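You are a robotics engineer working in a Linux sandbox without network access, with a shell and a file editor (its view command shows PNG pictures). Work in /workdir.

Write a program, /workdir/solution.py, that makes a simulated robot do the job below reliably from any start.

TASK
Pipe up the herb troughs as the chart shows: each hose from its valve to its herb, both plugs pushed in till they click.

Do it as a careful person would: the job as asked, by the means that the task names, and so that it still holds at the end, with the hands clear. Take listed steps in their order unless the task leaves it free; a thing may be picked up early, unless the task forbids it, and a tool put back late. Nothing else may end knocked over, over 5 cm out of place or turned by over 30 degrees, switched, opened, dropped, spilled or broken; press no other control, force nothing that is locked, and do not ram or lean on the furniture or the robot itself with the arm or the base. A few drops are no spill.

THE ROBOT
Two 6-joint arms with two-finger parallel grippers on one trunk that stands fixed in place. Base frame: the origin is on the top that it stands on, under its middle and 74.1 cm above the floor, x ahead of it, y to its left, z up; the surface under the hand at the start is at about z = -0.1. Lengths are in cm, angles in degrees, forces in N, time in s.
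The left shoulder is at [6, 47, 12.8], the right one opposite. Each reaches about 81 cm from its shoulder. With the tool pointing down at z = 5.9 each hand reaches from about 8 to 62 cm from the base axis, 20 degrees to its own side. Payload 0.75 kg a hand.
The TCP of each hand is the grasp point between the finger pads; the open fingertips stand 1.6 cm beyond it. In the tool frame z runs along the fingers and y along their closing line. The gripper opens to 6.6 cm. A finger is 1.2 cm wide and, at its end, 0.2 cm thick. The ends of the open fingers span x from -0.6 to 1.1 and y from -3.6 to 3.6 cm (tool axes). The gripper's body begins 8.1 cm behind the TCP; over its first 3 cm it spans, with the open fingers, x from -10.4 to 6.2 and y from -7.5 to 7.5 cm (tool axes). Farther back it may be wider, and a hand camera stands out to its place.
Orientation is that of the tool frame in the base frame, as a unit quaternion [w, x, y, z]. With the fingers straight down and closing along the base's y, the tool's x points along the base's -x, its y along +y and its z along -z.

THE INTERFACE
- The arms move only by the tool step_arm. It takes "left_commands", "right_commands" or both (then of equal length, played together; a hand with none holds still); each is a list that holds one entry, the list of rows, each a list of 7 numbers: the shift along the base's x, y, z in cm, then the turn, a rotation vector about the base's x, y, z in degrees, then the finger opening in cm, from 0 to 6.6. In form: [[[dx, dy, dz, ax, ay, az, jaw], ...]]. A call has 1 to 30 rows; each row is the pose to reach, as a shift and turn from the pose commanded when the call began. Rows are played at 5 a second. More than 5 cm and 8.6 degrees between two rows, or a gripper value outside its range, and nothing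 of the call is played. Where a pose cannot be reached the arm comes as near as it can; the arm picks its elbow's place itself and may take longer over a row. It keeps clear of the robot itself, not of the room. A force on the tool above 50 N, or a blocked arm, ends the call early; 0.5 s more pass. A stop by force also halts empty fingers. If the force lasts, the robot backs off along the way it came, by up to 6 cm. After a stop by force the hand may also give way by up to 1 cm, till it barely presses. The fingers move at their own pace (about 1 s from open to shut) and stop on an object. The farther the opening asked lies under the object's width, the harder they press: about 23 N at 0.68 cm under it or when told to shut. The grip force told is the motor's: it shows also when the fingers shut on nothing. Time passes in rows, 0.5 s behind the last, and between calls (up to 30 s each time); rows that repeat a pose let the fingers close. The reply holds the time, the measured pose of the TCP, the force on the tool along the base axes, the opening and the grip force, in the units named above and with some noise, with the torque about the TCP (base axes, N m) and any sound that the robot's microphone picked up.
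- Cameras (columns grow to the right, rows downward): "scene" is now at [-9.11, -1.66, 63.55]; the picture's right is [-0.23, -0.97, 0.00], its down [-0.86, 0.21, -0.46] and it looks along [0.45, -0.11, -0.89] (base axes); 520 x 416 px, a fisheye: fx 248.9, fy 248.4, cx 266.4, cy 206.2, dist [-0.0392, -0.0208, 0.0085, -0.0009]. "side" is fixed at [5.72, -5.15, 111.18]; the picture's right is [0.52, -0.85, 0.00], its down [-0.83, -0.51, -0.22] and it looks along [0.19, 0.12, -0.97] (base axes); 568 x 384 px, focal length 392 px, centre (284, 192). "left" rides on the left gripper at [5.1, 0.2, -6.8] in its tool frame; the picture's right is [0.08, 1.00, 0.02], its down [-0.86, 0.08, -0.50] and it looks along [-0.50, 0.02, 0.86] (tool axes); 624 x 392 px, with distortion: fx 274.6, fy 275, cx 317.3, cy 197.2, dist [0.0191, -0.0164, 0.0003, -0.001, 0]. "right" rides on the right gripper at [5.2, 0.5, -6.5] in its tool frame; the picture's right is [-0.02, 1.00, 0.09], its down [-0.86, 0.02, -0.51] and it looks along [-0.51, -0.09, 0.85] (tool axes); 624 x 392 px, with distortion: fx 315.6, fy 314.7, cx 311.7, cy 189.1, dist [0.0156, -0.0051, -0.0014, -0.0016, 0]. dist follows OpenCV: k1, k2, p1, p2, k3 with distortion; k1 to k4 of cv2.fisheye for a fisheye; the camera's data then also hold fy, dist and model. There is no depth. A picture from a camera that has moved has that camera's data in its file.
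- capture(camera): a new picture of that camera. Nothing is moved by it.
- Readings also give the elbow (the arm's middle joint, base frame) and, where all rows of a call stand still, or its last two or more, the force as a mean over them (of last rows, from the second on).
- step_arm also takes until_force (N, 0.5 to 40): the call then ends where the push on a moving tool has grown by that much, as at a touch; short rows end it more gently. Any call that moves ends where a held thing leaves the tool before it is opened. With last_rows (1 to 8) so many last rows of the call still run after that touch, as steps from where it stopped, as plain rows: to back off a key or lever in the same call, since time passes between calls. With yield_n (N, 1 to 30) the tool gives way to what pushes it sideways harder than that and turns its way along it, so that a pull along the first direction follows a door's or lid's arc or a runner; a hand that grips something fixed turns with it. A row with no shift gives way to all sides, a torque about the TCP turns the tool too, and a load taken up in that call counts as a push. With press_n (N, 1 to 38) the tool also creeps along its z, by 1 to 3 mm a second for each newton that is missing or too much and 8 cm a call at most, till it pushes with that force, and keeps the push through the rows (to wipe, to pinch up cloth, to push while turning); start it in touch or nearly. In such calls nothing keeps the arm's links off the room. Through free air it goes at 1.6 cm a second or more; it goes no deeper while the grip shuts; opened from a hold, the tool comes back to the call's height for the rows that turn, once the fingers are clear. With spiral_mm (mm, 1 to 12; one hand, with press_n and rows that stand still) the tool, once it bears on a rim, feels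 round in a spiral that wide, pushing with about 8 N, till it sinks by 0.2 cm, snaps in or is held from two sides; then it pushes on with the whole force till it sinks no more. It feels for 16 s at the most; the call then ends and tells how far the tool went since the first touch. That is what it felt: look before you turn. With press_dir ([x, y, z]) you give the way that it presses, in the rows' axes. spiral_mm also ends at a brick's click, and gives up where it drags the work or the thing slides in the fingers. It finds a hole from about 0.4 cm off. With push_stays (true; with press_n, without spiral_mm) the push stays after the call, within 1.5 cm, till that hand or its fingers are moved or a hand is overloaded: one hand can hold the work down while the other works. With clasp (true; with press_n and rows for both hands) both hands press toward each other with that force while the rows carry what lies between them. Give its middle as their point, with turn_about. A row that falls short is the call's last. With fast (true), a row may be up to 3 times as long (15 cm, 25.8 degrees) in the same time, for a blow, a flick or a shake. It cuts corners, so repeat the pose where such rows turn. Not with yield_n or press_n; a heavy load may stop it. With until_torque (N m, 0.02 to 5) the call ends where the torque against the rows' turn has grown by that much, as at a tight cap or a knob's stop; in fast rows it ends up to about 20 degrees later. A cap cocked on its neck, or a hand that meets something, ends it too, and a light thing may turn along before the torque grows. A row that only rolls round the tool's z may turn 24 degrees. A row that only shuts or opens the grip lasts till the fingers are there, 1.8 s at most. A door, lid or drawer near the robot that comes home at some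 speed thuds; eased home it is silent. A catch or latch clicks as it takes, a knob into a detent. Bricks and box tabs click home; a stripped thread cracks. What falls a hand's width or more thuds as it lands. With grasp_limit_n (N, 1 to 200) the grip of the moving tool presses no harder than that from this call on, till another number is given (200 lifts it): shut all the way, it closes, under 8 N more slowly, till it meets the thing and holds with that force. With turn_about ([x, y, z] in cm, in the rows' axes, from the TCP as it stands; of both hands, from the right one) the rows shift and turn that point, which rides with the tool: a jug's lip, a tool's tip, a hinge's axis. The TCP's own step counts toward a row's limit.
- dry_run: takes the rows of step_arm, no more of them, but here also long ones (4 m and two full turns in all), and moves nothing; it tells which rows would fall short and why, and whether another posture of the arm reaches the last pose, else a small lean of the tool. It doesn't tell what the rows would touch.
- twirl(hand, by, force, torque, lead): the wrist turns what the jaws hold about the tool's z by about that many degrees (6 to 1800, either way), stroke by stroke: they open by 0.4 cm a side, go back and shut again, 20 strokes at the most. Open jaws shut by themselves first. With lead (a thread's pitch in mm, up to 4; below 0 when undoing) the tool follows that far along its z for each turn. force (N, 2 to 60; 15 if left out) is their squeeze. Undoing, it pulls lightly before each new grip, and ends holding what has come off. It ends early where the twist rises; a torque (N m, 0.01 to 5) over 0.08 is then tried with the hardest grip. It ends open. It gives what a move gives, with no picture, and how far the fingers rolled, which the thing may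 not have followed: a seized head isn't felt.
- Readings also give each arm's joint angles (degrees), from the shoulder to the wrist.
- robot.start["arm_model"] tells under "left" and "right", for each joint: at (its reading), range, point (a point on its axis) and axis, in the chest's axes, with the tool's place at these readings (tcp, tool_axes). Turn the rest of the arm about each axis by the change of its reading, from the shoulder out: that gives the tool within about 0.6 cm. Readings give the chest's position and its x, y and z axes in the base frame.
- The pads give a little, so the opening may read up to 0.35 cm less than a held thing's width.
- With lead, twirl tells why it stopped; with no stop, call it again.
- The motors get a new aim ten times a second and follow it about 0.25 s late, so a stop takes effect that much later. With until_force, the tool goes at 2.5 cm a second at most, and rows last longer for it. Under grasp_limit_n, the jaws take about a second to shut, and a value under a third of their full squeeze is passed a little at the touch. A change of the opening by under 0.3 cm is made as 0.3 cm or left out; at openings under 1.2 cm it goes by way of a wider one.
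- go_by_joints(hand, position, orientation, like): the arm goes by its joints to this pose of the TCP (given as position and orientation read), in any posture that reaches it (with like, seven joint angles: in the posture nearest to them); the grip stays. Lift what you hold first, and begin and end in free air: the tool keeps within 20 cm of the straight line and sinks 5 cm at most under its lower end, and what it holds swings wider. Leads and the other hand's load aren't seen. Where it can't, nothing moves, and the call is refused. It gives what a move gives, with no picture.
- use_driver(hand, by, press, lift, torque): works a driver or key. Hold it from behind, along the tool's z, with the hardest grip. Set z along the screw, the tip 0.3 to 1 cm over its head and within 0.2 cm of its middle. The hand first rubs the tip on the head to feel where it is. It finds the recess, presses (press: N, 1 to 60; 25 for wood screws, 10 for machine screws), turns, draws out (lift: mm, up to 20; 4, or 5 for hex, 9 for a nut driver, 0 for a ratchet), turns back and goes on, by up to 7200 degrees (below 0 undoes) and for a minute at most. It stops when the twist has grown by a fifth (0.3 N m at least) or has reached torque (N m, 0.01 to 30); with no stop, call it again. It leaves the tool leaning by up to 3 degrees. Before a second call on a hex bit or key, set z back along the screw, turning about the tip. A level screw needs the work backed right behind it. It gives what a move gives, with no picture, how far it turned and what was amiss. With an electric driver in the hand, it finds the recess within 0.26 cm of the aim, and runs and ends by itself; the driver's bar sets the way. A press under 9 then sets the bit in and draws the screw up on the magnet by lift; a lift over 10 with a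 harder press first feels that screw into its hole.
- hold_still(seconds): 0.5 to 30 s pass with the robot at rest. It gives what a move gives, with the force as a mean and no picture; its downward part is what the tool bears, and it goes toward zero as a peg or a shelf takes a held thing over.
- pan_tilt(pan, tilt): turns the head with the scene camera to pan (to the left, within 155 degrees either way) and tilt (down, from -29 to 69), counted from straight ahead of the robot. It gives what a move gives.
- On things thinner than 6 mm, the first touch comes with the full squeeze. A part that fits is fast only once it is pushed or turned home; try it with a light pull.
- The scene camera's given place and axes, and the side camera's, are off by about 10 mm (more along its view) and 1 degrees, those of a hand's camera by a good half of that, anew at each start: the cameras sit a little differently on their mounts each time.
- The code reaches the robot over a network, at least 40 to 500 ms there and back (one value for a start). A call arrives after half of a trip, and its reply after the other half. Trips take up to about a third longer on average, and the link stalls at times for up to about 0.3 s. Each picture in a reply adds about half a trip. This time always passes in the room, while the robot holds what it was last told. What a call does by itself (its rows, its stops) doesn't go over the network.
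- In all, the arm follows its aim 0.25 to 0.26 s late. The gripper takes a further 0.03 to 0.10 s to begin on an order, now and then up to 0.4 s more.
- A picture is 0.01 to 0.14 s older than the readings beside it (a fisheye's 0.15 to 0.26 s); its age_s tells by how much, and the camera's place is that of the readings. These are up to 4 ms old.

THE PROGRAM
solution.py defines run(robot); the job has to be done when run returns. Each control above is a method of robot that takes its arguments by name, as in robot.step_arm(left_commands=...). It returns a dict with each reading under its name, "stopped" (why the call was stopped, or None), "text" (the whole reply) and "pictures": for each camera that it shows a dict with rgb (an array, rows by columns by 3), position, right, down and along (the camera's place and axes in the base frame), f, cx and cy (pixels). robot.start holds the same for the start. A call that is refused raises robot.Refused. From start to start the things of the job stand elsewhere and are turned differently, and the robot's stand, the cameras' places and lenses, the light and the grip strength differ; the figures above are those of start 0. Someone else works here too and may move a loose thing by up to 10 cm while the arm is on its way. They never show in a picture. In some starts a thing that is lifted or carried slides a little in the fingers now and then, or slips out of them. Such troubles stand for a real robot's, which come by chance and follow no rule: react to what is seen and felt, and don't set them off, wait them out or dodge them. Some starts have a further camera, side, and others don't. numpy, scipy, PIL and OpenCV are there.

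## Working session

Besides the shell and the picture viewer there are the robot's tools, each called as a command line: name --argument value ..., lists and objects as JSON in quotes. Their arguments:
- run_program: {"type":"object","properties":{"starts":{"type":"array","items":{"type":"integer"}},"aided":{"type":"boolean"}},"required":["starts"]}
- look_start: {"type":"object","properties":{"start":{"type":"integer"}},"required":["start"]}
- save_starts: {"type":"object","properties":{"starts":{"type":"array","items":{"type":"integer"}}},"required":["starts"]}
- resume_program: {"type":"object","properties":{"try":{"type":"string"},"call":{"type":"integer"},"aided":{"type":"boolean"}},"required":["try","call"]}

Start 0 reads:
time: 0.0
left_position: [33.4, 12.0, 23.79]
left_orientation: [-0.004, 0.0, 1.0, 0.005]
left_contact_force: [-0.3, 0.0, -1.2]
left_moment: [0.04, 0.0, -0.02]
left_opening: 6.6
left_gripper_force: 0.1
left_joint angles: [52.0, 18.2, 0.0, 63.5, 0.0, 99.0, 51.9]
left_elbow: [15.21, 35.2, 39.39]
right_position: [32.64, -13.76, 27.21]
right_orientation: [-0.005, -0.001, 1.0, -0.007]
right_contact_force: [-0.4, -0.9, -0.3]
right_moment: [0.06, -0.02, 0.01]
right_opening: 6.6
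right_gripper_force: 0.1
right_joint angles: [51.3, 15.5, 0.0, 60.8, 0.0, 104.6, 51.2]
right_elbow: [14.6, -36.3, 40.1]
chest position: [0.0, -0.0, 12.81]
chest axes: [[1.0, 0.0003, 0.0], [-0.0003, 1.0, 0.0], [0.0, 0.0, 1.0]]
head pan, tilt: [-13.5, 62.4]
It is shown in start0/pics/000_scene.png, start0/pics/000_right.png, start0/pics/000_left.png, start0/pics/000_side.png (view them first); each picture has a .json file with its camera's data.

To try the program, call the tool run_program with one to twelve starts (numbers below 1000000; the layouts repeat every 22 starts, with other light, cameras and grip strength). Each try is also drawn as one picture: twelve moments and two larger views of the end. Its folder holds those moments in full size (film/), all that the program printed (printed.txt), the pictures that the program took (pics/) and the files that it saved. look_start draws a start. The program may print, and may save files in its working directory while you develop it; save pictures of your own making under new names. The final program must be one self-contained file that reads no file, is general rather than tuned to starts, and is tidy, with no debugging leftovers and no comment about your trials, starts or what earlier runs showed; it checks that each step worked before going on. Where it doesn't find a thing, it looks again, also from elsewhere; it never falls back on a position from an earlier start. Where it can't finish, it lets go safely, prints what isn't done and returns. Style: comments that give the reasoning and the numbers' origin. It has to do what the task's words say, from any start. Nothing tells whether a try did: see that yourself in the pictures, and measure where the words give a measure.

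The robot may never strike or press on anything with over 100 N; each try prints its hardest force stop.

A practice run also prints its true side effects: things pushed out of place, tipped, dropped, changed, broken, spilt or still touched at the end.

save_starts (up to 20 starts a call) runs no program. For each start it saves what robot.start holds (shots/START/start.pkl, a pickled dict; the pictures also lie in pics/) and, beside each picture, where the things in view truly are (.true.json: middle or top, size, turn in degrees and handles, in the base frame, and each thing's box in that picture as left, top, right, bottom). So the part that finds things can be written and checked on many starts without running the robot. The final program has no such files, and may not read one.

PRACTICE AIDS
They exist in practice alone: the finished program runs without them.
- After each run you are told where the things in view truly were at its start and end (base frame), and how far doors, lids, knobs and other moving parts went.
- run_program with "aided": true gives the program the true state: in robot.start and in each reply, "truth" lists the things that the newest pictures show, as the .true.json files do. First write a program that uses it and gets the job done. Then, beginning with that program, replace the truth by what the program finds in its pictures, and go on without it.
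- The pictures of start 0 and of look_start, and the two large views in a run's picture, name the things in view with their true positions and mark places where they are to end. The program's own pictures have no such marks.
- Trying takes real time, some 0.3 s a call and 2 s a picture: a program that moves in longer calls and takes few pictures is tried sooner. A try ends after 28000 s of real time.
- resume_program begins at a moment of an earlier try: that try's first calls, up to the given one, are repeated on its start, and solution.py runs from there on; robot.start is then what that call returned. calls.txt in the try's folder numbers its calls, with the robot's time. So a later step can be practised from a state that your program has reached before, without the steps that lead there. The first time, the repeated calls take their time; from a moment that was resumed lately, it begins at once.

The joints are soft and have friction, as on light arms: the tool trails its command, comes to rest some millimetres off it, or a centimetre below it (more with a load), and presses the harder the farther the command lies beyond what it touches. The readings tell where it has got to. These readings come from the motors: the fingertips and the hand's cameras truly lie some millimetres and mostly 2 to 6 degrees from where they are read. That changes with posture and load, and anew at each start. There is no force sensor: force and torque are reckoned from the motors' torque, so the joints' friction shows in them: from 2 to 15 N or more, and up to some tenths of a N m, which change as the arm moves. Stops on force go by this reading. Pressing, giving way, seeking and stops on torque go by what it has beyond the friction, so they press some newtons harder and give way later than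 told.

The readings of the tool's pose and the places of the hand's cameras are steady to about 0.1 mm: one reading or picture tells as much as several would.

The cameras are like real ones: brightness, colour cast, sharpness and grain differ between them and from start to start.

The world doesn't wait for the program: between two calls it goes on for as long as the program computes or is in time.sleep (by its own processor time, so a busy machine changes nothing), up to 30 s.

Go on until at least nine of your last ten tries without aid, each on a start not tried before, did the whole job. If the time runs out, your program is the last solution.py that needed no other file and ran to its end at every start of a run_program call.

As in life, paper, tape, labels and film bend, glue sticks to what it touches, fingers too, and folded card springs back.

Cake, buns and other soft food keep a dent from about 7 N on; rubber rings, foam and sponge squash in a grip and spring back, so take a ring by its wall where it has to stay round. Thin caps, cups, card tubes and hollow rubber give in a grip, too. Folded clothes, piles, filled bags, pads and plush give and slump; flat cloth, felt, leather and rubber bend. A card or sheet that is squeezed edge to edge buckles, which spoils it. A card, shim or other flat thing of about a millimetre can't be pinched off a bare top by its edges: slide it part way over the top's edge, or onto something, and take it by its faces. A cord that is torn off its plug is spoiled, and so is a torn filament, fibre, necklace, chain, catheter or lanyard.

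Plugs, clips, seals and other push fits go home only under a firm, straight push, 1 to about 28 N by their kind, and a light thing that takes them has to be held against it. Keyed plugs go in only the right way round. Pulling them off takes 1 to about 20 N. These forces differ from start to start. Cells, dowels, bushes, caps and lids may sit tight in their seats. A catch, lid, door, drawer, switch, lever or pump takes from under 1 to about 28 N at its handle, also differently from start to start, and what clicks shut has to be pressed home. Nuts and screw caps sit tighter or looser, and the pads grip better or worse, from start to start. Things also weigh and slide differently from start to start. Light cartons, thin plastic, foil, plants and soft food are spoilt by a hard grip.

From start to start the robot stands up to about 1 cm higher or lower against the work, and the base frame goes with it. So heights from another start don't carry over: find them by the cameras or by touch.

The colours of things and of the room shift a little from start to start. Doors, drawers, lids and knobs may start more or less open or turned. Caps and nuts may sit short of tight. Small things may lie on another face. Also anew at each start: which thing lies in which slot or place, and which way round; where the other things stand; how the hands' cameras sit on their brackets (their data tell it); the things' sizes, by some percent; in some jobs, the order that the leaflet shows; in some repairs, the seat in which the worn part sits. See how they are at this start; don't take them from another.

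```bash
cd /workdir; ls -laR . | head -60; cat start0/pics/*.json; nproc; free -g; python3 -c "import cv2, scipy, numpy; print(cv2.__version__, scipy.__version__, numpy.__version__)"; pip list 2>/dev/null
```

```text
.:
total 16
drwxr-xr-x  4 agent agent 4096 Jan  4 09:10 .
drwxr-xr-x 22 root  root  4096 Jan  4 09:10 ..
drwxr-xr-x  2 agent agent 4096 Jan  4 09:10 pics
drwxr-xr-x  3 agent agent 4096 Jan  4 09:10 start0

./pics:
total 8
drwxr-xr-x 2 agent agent 4096 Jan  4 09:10 .
drwxr-xr-x 4 agent agent 4096 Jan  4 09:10 ..

./start0:
total 12
drwxr-xr-x 3 agent agent 4096 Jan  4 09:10 .
drwxr-xr-x 4 agent agent 4096 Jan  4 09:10 ..
drwxr-xr-x 2 agent agent 4096 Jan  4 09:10 pics

./start0/pics:
total 1320
drwxr-xr-x 2 agent agent   4096 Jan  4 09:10 .
drwxr-xr-x 3 agent agent   4096 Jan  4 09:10 ..
-rw-r--r-- 1 agent agent    272 Jan  1  1970 000_left.json
-rw-r--r-- 1 agent agent 312924 Jan  1  1970 000_left.png
-rw-r--r-- 1 agent agent    274 Jan  1  1970 000_right.json
-rw-r--r-- 1 agent agent 316637 Jan  1  1970 000_right.png
-rw-r--r-- 1 agent agent    274 Jan  1  1970 000_scene.json
-rw-r--r-- 1 agent agent 354583 Jan  1  1970 000_scene.png
-rw-r--r-- 1 agent agent    195 Jan  1  1970 000_side.json
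-rw-r--r-- 1 agent agent 335765 Jan  1  1970 000_side.png
{"position": [28.27, 12.11, 30.6], "right": [-0.0842, 0.9964, -0.0103], "down": [0.8639, 0.0781, 0.4977], "along": [0.4967, 0.033, -0.8673], "f": 274.6, "cx": 317.3, "cy": 197.2, "fy": 275.0, "dist": [0.0191, -0.0164, 0.0003, -0.001, 0], "model": "radial", "age_s": 0.084}{"position": [27.51, -13.13, 33.7], "right": [0.02, 0.9947, -0.1012], "down": [0.8637, 0.0338, 0.5028], "along": [0.5036, -0.0975, -0.8584], "f": 315.6, "cx": 311.7, "cy": 189.1, "fy": 314.7, "dist": [0.0156, -0.0051, -0.0014, -0.0016, 0], "model": "radial", "age_s": 0.102}{"position": [-9.11, -1.66, 63.55], "right": [-0.2339, -0.9723, 0.0], "down": [-0.8613, 0.2072, -0.4639], "along": [0.4511, -0.1085, -0.8859], "f": 248.9, "cx": 266.4, "cy": 206.2, "fy": 248.4, "dist": [-0.0392, -0.0208, 0.0085, -0.0009], "model": "fisheye", "age_s": 0.238}{"position": [5.72, -5.15, 111.18], "right": [0.5242, -0.8516, 0.0], "down": [-0.8298, -0.5108, -0.2249], "along": [0.1915, 0.1179, -0.9744], "f": 391.7, "cx": 284.0, "cy": 192.0, "age_s": 0.097}2
               total        used        free      shared  buff/cache   available
Mem:               3           0           3           0           0           3
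Swap:              0           0           0
4.12.0 1.16.1 2.3.5
```

View /workdir/start0/pics/000_scene.png

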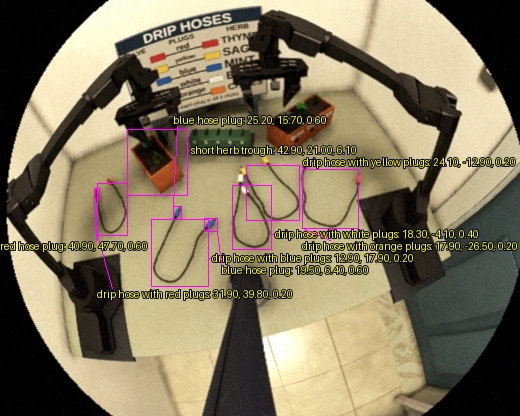

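View /workdir/start0/pics/000_right.png

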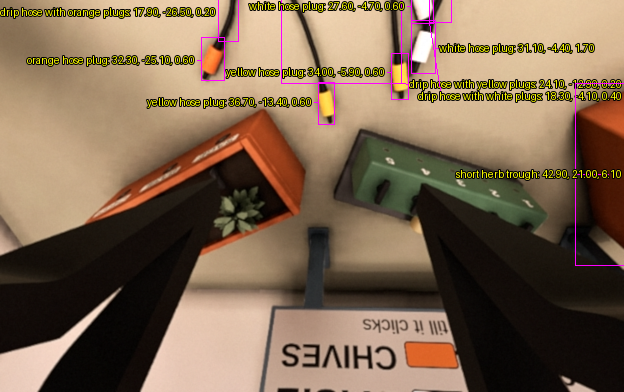

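View /workdir/start0/pics/000_left.png

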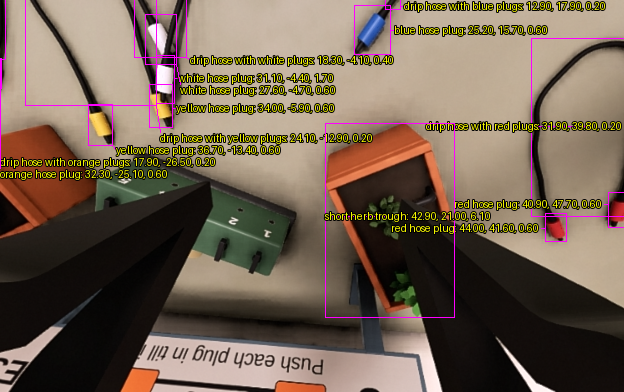

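View /workdir/start0/pics/000_side.png

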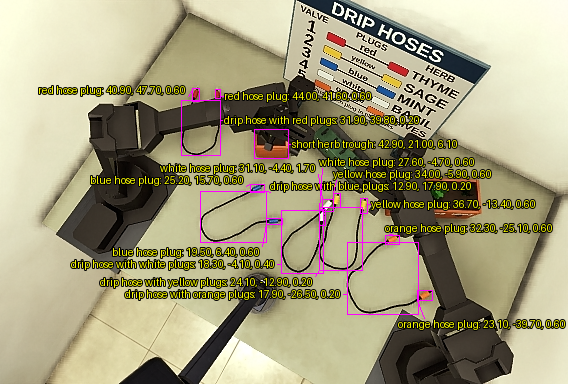

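save_starts --starts '[0,1,2,3,4,5,6,7,8,9,10,11,12,13,14,15,16,17,18,19]'

```text
shots/0: start.pkl, pics/000_scene.true.json, pics/000_right.true.json, pics/000_left.true.json, pics/000_side.true.json
shots/1: start.pkl, pics/000_scene.true.json, pics/000_right.true.json, pics/000_left.true.json, pics/000_side.true.json
shots/2: start.pkl, pics/000_scene.true.json, pics/000_right.true.json, pics/000_left.true.json, pics/000_side.true.json
shots/3: start.pkl, pics/000_scene.true.json, pics/000_right.true.json, pics/000_left.true.json, pics/000_side.true.json
shots/4: start.pkl, pics/000_scene.true.json, pics/000_right.true.json, pics/000_left.true.json, pics/000_side.true.json
shots/5: start.pkl, pics/000_scene.true.json, pics/000_right.true.json, pics/000_left.true.json, pics/000_side.true.json
shots/6: start.pkl, pics/000_scene.true.json, pics/000_right.true.json, pics/000_left.true.json, pics/000_side.true.json
shots/7: start.pkl, pics/000_scene.true.json, pics/000_right.true.json, pics/000_left.true.json, pics/000_side.true.json
shots/8: start.pkl, pics/000_scene.true.json, pics/000_right.true.json, pics/000_left.true.json, pics/000_side.true.json
shots/9: start.pkl, pics/000_scene.true.json, pics/000_right.true.json, pics/000_left.true.json, pics/000_side.true.json
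shots/10: start.pkl, pics/000_scene.true.json, pics/000_right.true.json, pics/000_left.true.json, pics/000_side.true.json
shots/11: start.pkl, pics/000_scene.true.json, pics/000_right.true.json, pics/000_left.true.json, pics/000_side.true.json
shots/12: start.pkl, pics/000_scene.true.json, pics/000_right.true.json, pics/000_left.true.json, pics/000_side.true.json
shots/13: start.pkl, pics/000_scene.true.json, pics/000_right.true.json, pics/000_left.true.json, pics/000_side.true.json
shots/14: start.pkl, pics/000_scene.true.json, pics/000_right.true.json, pics/000_left.true.json, pics/000_side.true.json
shots/15: start.pkl, pics/000_scene.true.json, pics/000_right.true.json, pics/000_left.true.json, pics/000_side.true.json
shots/16: start.pkl, pics/000_scene.true.json, pics/000_right.true.json, pics/000_left.true.json, pics/000_side.true.json
shots/17: start.pkl, pics/000_scene.true.json, pics/000_right.true.json, pics/000_left.true.json, pics/000_side.true.json
shots/18: start.pkl, pics/000_scene.true.json, pics/000_right.true.json, pics/000_left.true.json, pics/000_side.true.json
shots/19: start.pkl, pics/000_scene.true.json, pics/000_right.true.json, pics/000_left.true.json, pics/000_side.true.json
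```

look_start --start 1

```text
time: 0.0
left_position: [30.42, 18.29, 28.38]
left_orientation: [-0.004, 0.0, 1.0, 0.005]
left_contact_force: [0.5, -0.1, 0.0]
left_moment: [-0.01, -0.03, -0.03]
left_opening: 6.59
left_gripper_force: 0.1
left_joint angles: [49.7, 5.2, 0.0, 72.9, 0.0, 102.8, 49.6]
left_elbow: [11.59, 40.41, 42.1]
right_position: [28.7, -4.67, 28.14]
right_orientation: [-0.003, 0.0, 1.0, -0.006]
right_contact_force: [1.6, 2.7, 3.0]
right_moment: [-0.04, 0.05, -0.02]
right_opening: 6.59
right_gripper_force: 0.1
right_joint angles: [61.8, 33.5, 0.0, 29.5, 0.0, 117.7, 61.7]
right_elbow: [16.2, -28.0, 34.51]
chest position: [-0.01, -0.01, 12.8]
chest axes: [[1.0, 0.0004, 0.0], [-0.0004, 1.0, 0.0], [0.0, 0.0, 1.0]]
head pan, tilt: [-10.1, 68.8]
pictures: runs/002_start1/pics/000_scene.png, runs/002_start1/pics/000_right.png, runs/002_start1/pics/000_left.png, runs/002_start1/pics/000_side.png
```

```bash
cd /workdir; ls shots/0 shots/0/pics; python3 -c "
import pickle,pprint
d=pickle.load(open('shots/0/start.pkl','rb'))
for k,v in d.items():
    if k=='pictures':
        for c,p in v.items(): print(c,{a:(b.shape if a=='rgb' else b) for a,b in p.items()})
    else: print(k, repr(v))
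"; cat shots/0/pics/000_scene.true.json; echo; cat shots/0/pics/000_side.true.json; for i in shots/*; do ls $i/pics | grep -c side; done
```

```text
shots/0:
pics
start.pkl

shots/0/pics:
000_left.json
000_left.png
000_left.true.json
000_right.json
000_right.png
000_right.true.json
000_scene.json
000_scene.png
000_scene.true.json
000_side.json
000_side.png
000_side.true.json
stopped None
text 'time: 0.0\nleft_position: [33.4, 12.0, 23.79]\nleft_orientation: [-0.004, 0.0, 1.0, 0.005]\nleft_contact_force: [-0.3, 0.0, -1.2]\nleft_moment: [0.04, 0.0, -0.02]\nleft_opening: 6.6\nleft_gripper_force: 0.1\nleft_joint angles: [52.0, 18.2, 0.0, 63.5, 0.0, 99.0, 51.9]\nleft_elbow: [15.21, 35.2, 39.39]\nright_position: [32.64, -13.76, 27.21]\nright_orientation: [-0.005, -0.001, 1.0, -0.007]\nright_contact_force: [-0.4, -0.9, -0.3]\nright_moment: [0.06, -0.02, 0.01]\nright_opening: 6.6\nright_gripper_force: 0.1\nright_joint angles: [51.3, 15.5, 0.0, 60.8, 0.0, 104.6, 51.2]\nright_elbow: [14.6, -36.3, 40.1]\nchest position: [0.0, -0.0, 12.81]\nchest axes: [[1.0, 0.0003, 0.0], [-0.0003, 1.0, 0.0], [0.0, 0.0, 1.0]]\nhead pan, tilt: [-13.5, 62.4]'
time 0.0
left_position [33.4, 12.0, 23.79]
left_orientation [-0.004, 0.0, 1.0, 0.005]
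left_contact_force [-0.3, 0.0, -1.2]
left_moment [0.04, 0.0, -0.02]
left_opening 6.6
left_gripper_force 0.1
left_joint angles [52.0, 18.2, 0.0, 63.5, 0.0, 99.0, 51.9]
left_elbow [15.21, 35.2, 39.39]
right_position [32.64, -13.76, 27.21]
right_orientation [-0.005, -0.001, 1.0, -0.007]
right_contact_force [-0.4, -0.9, -0.3]
right_moment [0.06, -0.02, 0.01]
right_opening 6.6
right_gripper_force 0.1
right_joint angles [51.3, 15.5, 0.0, 60.8, 0.0, 104.6, 51.2]
right_elbow [14.6, -36.3, 40.1]
chest position [0.0, -0.0, 12.81]
chest axes [[1.0, 0.0003, 0.0], [-0.0003, 1.0, 0.0], [0.0, 0.0, 1.0]]
head pan, tilt [-13.5, 62.4]
scene {'position': array([-9.11, -1.66, 63.55]), 'right': array([-0.2339, -0.9723,  0.    ]), 'down': array([-0.8613,  0.2072, -0.4639]), 'along': array([ 0.4511, -0.1085, -0.8859]), 'f': 248.9, 'cx': 266.4, 'cy': 206.2, 'fy': 248.4, 'dist': array([-0.0392, -0.0208,  0.0085, -0.0009]), 'model': 'fisheye', 'age_s': 0.238, 'rgb': (416, 520, 3)}
right {'position': array([ 27.51, -13.13,  33.7 ]), 'right': array([ 0.02  ,  0.9947, -0.1012]), 'down': array([0.8637, 0.0338, 0.5028]), 'along': array([ 0.5036, -0.0975, -0.8584]), 'f': 315.6, 'cx': 311.7, 'cy': 189.1, 'fy': 314.7, 'dist': array([ 0.0156, -0.0051, -0.0014, -0.0016,  0.    ]), 'model': 'radial', 'age_s': 0.102, 'rgb': (392, 624, 3)}
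left {'position': array([28.27, 12.11, 30.6 ]), 'right': array([-0.0842,  0.9964, -0.0103]), 'down': array([0.8639, 0.0781, 0.4977]), 'along': array([ 0.4967,  0.033 , -0.8673]), 'f': 274.6, 'cx': 317.3, 'cy': 197.2, 'fy': 275.0, 'dist': array([ 0.0191, -0.0164,  0.0003, -0.001 ,  0.    ]), 'model': 'radial', 'age_s': 0.084, 'rgb': (392, 624, 3)}
side {'position': array([  5.72,  -5.15, 111.18]), 'right': array([ 0.5242, -0.8516,  0.    ]), 'down': array([-0.8298, -0.5108, -0.2249]), 'along': array([ 0.1915,  0.1179, -0.9744]), 'f': 391.7, 'cx': 284.0, 'cy': 192.0, 'age_s': 0.097, 'rgb': (384, 568, 3)}
arm_model {'left': {'at': [51.99, 18.22, 0.0, 63.52, -0.03, 99.03, 51.89], 'range': [[-175.0, 175.0], [-104.0, 70.0], [0.0, 0.0], [2.0, 178.0], [-175.0, 175.0], [-105.0, 126.0], [-175.0, 175.0]], 'point': [[6.0, 47.0, -4.8], [6.0, 47.0, 0.0], [6.0, 47.0, 0.0], [15.26, 35.15, 26.64], [27.45, 19.56, 29.51], [33.54, 11.76, 30.95], [33.46, 11.87, 20.48]], 'axis': [[0.0, 0.0, -1.0], [0.7879, 0.6158, 0.0], [0.0, 0.0, 0.0], [0.7879, 0.6158, 0.0], [-0.6094, 0.7798, -0.1437], [0.7879, 0.6158, 0.0005], [0.0079, -0.0109, 0.9999]], 'slides': [False, False, False, False, False, False, False], 'tcp': [33.39, 11.98, 10.98], 'tool_axes': [[-1.0, 0.0009, 0.0071], [0.001, 0.9999, 0.0109], [-0.0071, 0.0109, -0.9999]]}, 'right': {'at': [51.28, 15.51, 0.0, 60.84, 0.0, 104.61, 51.16], 'range': [[-175.0, 175.0], [-104.0, 70.0], [0.0, 0.0], [2.0, 178.0], [-175.0, 175.0], [-105.0, 126.0], [-175.0, 175.0]], 'point': [[6.0, -47.0, -4.8], [6.0, -47.0, 0.0], [6.0, -47.0, 0.0], [14.61, -36.26, 27.32], [26.76, -21.1, 32.04], [32.84, -13.52, 34.39], [32.73, -13.65, 23.92]], 'axis': [[0.0, 0.0, 1.0], [-0.7803, 0.6255, 0.0], [0.0, 0.0, 0.0], [-0.7803, 0.6255, 0.0], [0.6078, 0.7582, 0.2359], [-0.7802, 0.6255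, 0.0], [-0.0105, -0.0132, -0.9999]], 'slides': [False, False, False, False, False, False, False], 'tcp': [32.64, -13.78, 14.42], 'tool_axes': [[-1.0, -0.0013, 0.0097], [-0.0015, 0.9999, -0.0132], [-0.0097, -0.0132, -0.9999]]}}
{"time_s": 0.0, "things": [{"name": "drip hose with red plugs", "centre": [31.9, 39.8, 0.2], "corners": [[42.5, 40.3, 0.6], [38.9, 47.2, 0.6], [24.4, 40.6, 0.2], [28.6, 34.1, 0.2]], "top_z": 0.6, "box": [97, 183, 127, 235]}, {"name": "red hose plug", "centre": [40.9, 47.7, 0.6], "size": [1.4, 1.4, 4.5], "yaw": -75.0, "tilt": 90, "foot_top_z": [-0.1, 1.3], "box": [94, 188, 99, 198]}, {"name": "red hose plug", "centre": [44.0, 41.6, 0.6], "size": [1.4, 1.4, 4.5], "yaw": -50.0, "tilt": 90, "foot_top_z": [-0.1, 1.3]}, {"name": "drip hose with blue plugs", "centre": [12.9, 17.9, 0.2], "corners": [[23.5, 16.8, 0.6], [10.0, 24.7, 0.2], [5.7, 19.1, 0.2], [18.3, 8.1, 0.6]], "top_z": 0.6, "box": [151, 219, 208, 286]}, {"name": "blue hose plug", "centre": [25.2, 15.7, 0.6], "size": [1.4, 1.4, 4.5], "yaw": -122.0, "tilt": 90, "foot_top_z": [-0.1, 1.3], "box": [173, 206, 181, 219]}, {"name": "blue hose plug", "centre": [19.5, 6.4, 0.6], "size": [1.4, 1.4, 4.5], "yaw": -144.0, "tilt": 90, "foot_top_z": [-0.1, 1.3], "box": [204, 218, 217, 231]}, {"name": "drip hose with yellow plugs", "centre": [24.1, -12.9, 0.2], "corners": [[34.7, -13.8, 0.6], [32.0, -6.4, 0.6], [16.7, -11.3, 0.2], [19.3, -18.4, 0.2]], "top_z": 0.6, "box": [246, 165, 299, 220]}, {"name": "yellow hose plug", "centre": [34.0, -5.9, 0.6], "size": [1.4, 1.4, 4.5], "yaw": -77.0, "tilt": 90, "foot_top_z": [-0.1, 1.3]}, {"name": "yellow hose plug", "centre": [36.7, -13.4, 0.6], "size": [1.4, 1.4, 4.5], "yaw": -78.0, "tilt": 90, "foot_top_z": [-0.1, 1.3]}, {"name": "drip hose with white plugs", "centre":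 [18.3, -4.1, 0.4], "corners": [[29.1, -4.0, 1.6], [29.1, -4.0, 1.6], [11.7, -1.7, 0.2], [11.4, -7.4, 0.2]], "top_z": 1.6, "box": [232, 185, 271, 249]}, {"name": "white hose plug", "centre": [31.1, -4.4, 1.7], "size": [1.4, 1.4, 4.5], "yaw": -102.0, "tilt": 95, "foot_top_z": [0.8, 2.7]}, {"name": "white hose plug", "centre": [27.6, -4.7, 0.6], "size": [1.4, 1.4, 4.5], "yaw": -64.0, "tilt": 90, "foot_top_z": [-0.2, 1.4]}, {"name": "drip hose with orange plugs", "centre": [17.9, -26.5, 0.2], "corners": [[30.5, -24.0, 0.6], [16.2, -19.7, 0.2], [10.7, -27.3, 0.2], [21.3, -38.7, 0.6]], "top_z": 0.6, "box": [302, 169, 358, 228]}, {"name": "orange hose plug", "centre": [32.3, -25.1, 0.6], "size": [1.4, 1.4, 4.5], "yaw": -123.0, "tilt": 90, "foot_top_z": [-0.1, 1.3]}, {"name": "orange hose plug", "centre": [23.1, -39.7, 0.6], "size": [1.4, 1.4, 4.5], "yaw": -119.0, "tilt": 90, "foot_top_z": [-0.1, 1.3]}, {"name": "short herb trough", "centre": [42.9, 21.0, 6.1], "size": [17.0, 9.4, 12.4], "yaw": -151.0, "tilt": 0, "foot_top_z": [-0.1, 12.3], "box": [127, 129, 187, 195]}]}
{"time_s": 0.0, "things": [{"name": "drip hose with red plugs", "centre": [31.9, 39.8, 0.2], "corners": [[42.5, 40.3, 0.6], [38.9, 47.2, 0.6], [24.4, 40.6, 0.2], [28.6, 34.1, 0.2]], "top_z": 0.6, "box": [181, 100, 220, 155]}, {"name": "red hose plug", "centre": [40.9, 47.7, 0.6], "size": [1.4, 1.4, 4.5], "yaw": -75.0, "tilt": 90, "foot_top_z": [-0.1, 1.3], "box": [192, 88, 199, 101]}, {"name": "red hose plug", "centre": [44.0, 41.6, 0.6], "size": [1.4, 1.4, 4.5], "yaw": -50.0, "tilt": 90, "foot_top_z": [-0.1, 1.3], "box": [215, 89, 220, 98]}, {"name": "drip hose with blue plugs", "centre": [12.9, 17.9, 0.2], "corners": [[23.5, 16.8, 0.6], [10.0, 24.7, 0.2], [5.7, 19.1, 0.2], [18.3, 8.1, 0.6]], "top_z": 0.6, "box":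 [200, 191, 266, 242]}, {"name": "blue hose plug", "centre": [25.2, 15.7, 0.6], "size": [1.4, 1.4, 4.5], "yaw": -122.0, "tilt": 90, "foot_top_z": [-0.1, 1.3], "box": [250, 184, 264, 192]}, {"name": "blue hose plug", "centre": [19.5, 6.4, 0.6], "size": [1.4, 1.4, 4.5], "yaw": -144.0, "tilt": 90, "foot_top_z": [-0.1, 1.3], "box": [266, 218, 282, 224]}, {"name": "drip hose with yellow plugs", "centre": [24.1, -12.9, 0.2], "corners": [[34.7, -13.8, 0.6], [32.0, -6.4, 0.6], [16.7, -11.3, 0.2], [19.3, -18.4, 0.2]], "top_z": 0.6, "box": [319, 207, 362, 270]}, {"name": "yellow hose plug", "centre": [34.0, -5.9, 0.6], "size": [1.4, 1.4, 4.5], "yaw": -77.0, "tilt": 90, "foot_top_z": [-0.1, 1.3], "box": [333, 193, 340, 207]}, {"name": "yellow hose plug", "centre": [36.7, -13.4, 0.6], "size": [1.4, 1.4, 4.5], "yaw": -78.0, "tilt": 90, "foot_top_z": [-0.1, 1.3], "box": [360, 198, 367, 213]}, {"name": "drip hose with white plugs", "centre": [18.3, -4.1, 0.4], "corners": [[29.1, -4.0, 1.6], [29.1, -4.0, 1.6], [11.7, -1.7, 0.2], [11.4, -7.4, 0.2]], "top_z": 1.6, "box": [281, 210, 323, 273]}, {"name": "white hose plug", "centre": [31.1, -4.4, 1.7], "size": [1.4, 1.4, 4.5], "yaw": -102.0, "tilt": 95, "foot_top_z": [0.8, 2.7], "box": [322, 199, 333, 211]}, {"name": "white hose plug", "centre": [27.6, -4.7, 0.6], "size": [1.4, 1.4, 4.5], "yaw": -64.0, "tilt": 90, "foot_top_z": [-0.2, 1.4], "box": [319, 209, 325, 225]}, {"name": "drip hose with orange plugs", "centre": [17.9, -26.5, 0.2], "corners": [[30.5, -24.0, 0.6], [16.2, -19.7, 0.2], [10.7, -27.3, 0.2], [21.3, -38.7, 0.6]], "top_z": 0.6, "box": [347, 242, 418, 314]}, {"name": "orange hose plug", "centre": [32.3, -25.1, 0.6], "size": [1.4, 1.4, 4.5], "yaw": -123.0, "tilt": 90, "foot_top_z": [-0.1, 1.3], "box": [385, 235, 399, 244]}, {"name":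 "orange hose plug", "centre": [23.1, -39.7, 0.6], "size": [1.4, 1.4, 4.5], "yaw": -119.0, "tilt": 90, "foot_top_z": [-0.1, 1.3], "box": [417, 290, 432, 300]}, {"name": "short herb trough", "centre": [42.9, 21.0, 6.1], "size": [17.0, 9.4, 12.4], "yaw": -151.0, "tilt": 0, "foot_top_z": [-0.1, 12.3], "box": [254, 129, 288, 158]}]}3
3
3
3
3
3
3
3
3
3
3
3
3
3
3
3
3
3
3
3
```

View /workdir/runs/002_start1/pics/000_scene.png

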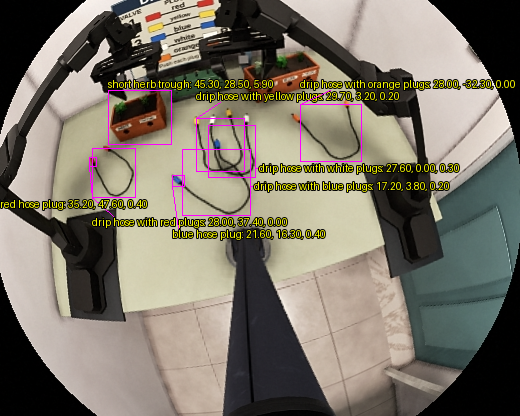

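save_starts --starts '[20,21,22,23,24,25,26,27,28,29,30,31,32,33,34,35,36,37,38,39]'

```text
shots/20: start.pkl, pics/000_scene.true.json, pics/000_right.true.json, pics/000_left.true.json, pics/000_side.true.json
shots/21: start.pkl, pics/000_scene.true.json, pics/000_right.true.json, pics/000_left.true.json, pics/000_side.true.json
shots/22: start.pkl, pics/000_scene.true.json, pics/000_right.true.json, pics/000_left.true.json, pics/000_side.true.json
shots/23: start.pkl, pics/000_scene.true.json, pics/000_right.true.json, pics/000_left.true.json, pics/000_side.true.json
shots/24: start.pkl, pics/000_scene.true.json, pics/000_right.true.json, pics/000_left.true.json, pics/000_side.true.json
shots/25: start.pkl, pics/000_scene.true.json, pics/000_right.true.json, pics/000_left.true.json, pics/000_side.true.json
shots/26: start.pkl, pics/000_scene.true.json, pics/000_right.true.json, pics/000_left.true.json, pics/000_side.true.json
shots/27: start.pkl, pics/000_scene.true.json, pics/000_right.true.json, pics/000_left.true.json, pics/000_side.true.json
shots/28: start.pkl, pics/000_scene.true.json, pics/000_right.true.json, pics/000_left.true.json, pics/000_side.true.json
shots/29: start.pkl, pics/000_scene.true.json, pics/000_right.true.json, pics/000_left.true.json, pics/000_side.true.json
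shots/30: start.pkl, pics/000_scene.true.json, pics/000_right.true.json, pics/000_left.true.json, pics/000_side.true.json
shots/31: start.pkl, pics/000_scene.true.json, pics/000_right.true.json, pics/000_left.true.json, pics/000_side.true.json
shots/32: start.pkl, pics/000_scene.true.json, pics/000_right.true.json, pics/000_left.true.json, pics/000_side.true.json
shots/33: start.pkl, pics/000_scene.true.json, pics/000_right.true.json, pics/000_left.true.json, pics/000_side.true.json
shots/34: start.pkl, pics/000_scene.true.json, pics/000_right.true.json, pics/000_left.true.json, pics/000_side.true.json
shots/35: start.pkl, pics/000_scene.true.json, pics/000_right.true.json, pics/000_left.true.json, pics/000_side.true.json
shots/36: start.pkl, pics/000_scene.true.json, pics/000_right.true.json, pics/000_left.true.json, pics/000_side.true.json
shots/37: start.pkl, pics/000_scene.true.json, pics/000_right.true.json, pics/000_left.true.json, pics/000_side.true.json
shots/38: start.pkl, pics/000_scene.true.json, pics/000_right.true.json, pics/000_left.true.json, pics/000_side.true.json
shots/39: start.pkl, pics/000_scene.true.json, pics/000_right.true.json, pics/000_left.true.json, pics/000_side.true.json
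```

```bash
cd /workdir; mkdir -p dev view; cat > dev/mont.py <<'EOF'
import sys, cv2, numpy as np
def mont(files, out, cols=3, scale=1.0, labels=None):
    ims=[cv2.imread(f) if isinstance(f,str) else f for f in files]
    h=max(i.shape[0] for i in ims); w=max(i.shape[1] for i in ims)
    H=int(h*scale); W=int(w*scale)
    rows=(len(ims)+cols-1)//cols
    M=np.zeros((rows*H,cols*W,3),np.uint8)
    for k,i in enumerate(ims):
        if i.ndim==2: i=cv2.cvtColor(i,cv2.COLOR_GRAY2BGR)
        if scale!=1: i=cv2.resize(i,(int(i.shape[1]*scale),int(i.shape[0]*scale)),interpolation=cv2.INTER_CUBIC if scale>1 else cv2.INTER_AREA)
        i=i.copy()
        lab=labels[k] if labels else (files[k].replace('/pics/','/')[-32:] if isinstance(files[k],str) else str(k))
        cv2.putText(i,lab,(3,12),0,0.42,(0,0,0),3);cv2.putText(i,lab,(3,12),0,0.42,(0,255,255),1)
        r,c=divmod(k,cols); M[r*H:r*H+i.shape[0],c*W:c*W+i.shape[1]]=i
    cv2.imwrite(out,M)
if __name__=='__main__':
    mont(sys.argv[4:],sys.argv[1],int(sys.argv[2]),float(sys.argv[3]))
EOF
python3 dev/mont.py view/a.png 3 1.0 shots/{0,1,2,3,4,5,6,7,8}/pics/000_side.png
python3 dev/mont.py view/b.png 3 1.2 shots/{0,1,2,3,4,5,6,7,8}/pics/000_scene.png
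for i in $(seq 0 39); do echo -n "$i:$(ls shots/$i/pics | grep -c side) "; done
```

```text
0:3 1:3 2:3 3:3 4:3 5:3 6:3 7:3 8:3 9:3 10:3 11:3 12:3 13:3 14:3 15:3 16:3 17:3 18:3 19:3 20:3 21:3 22:3 23:3 24:3 25:3 26:3 27:3 28:3 29:3 30:3 31:3 32:3 33:3 34:3 35:3 36:3 37:3 38:3 39:3 
```

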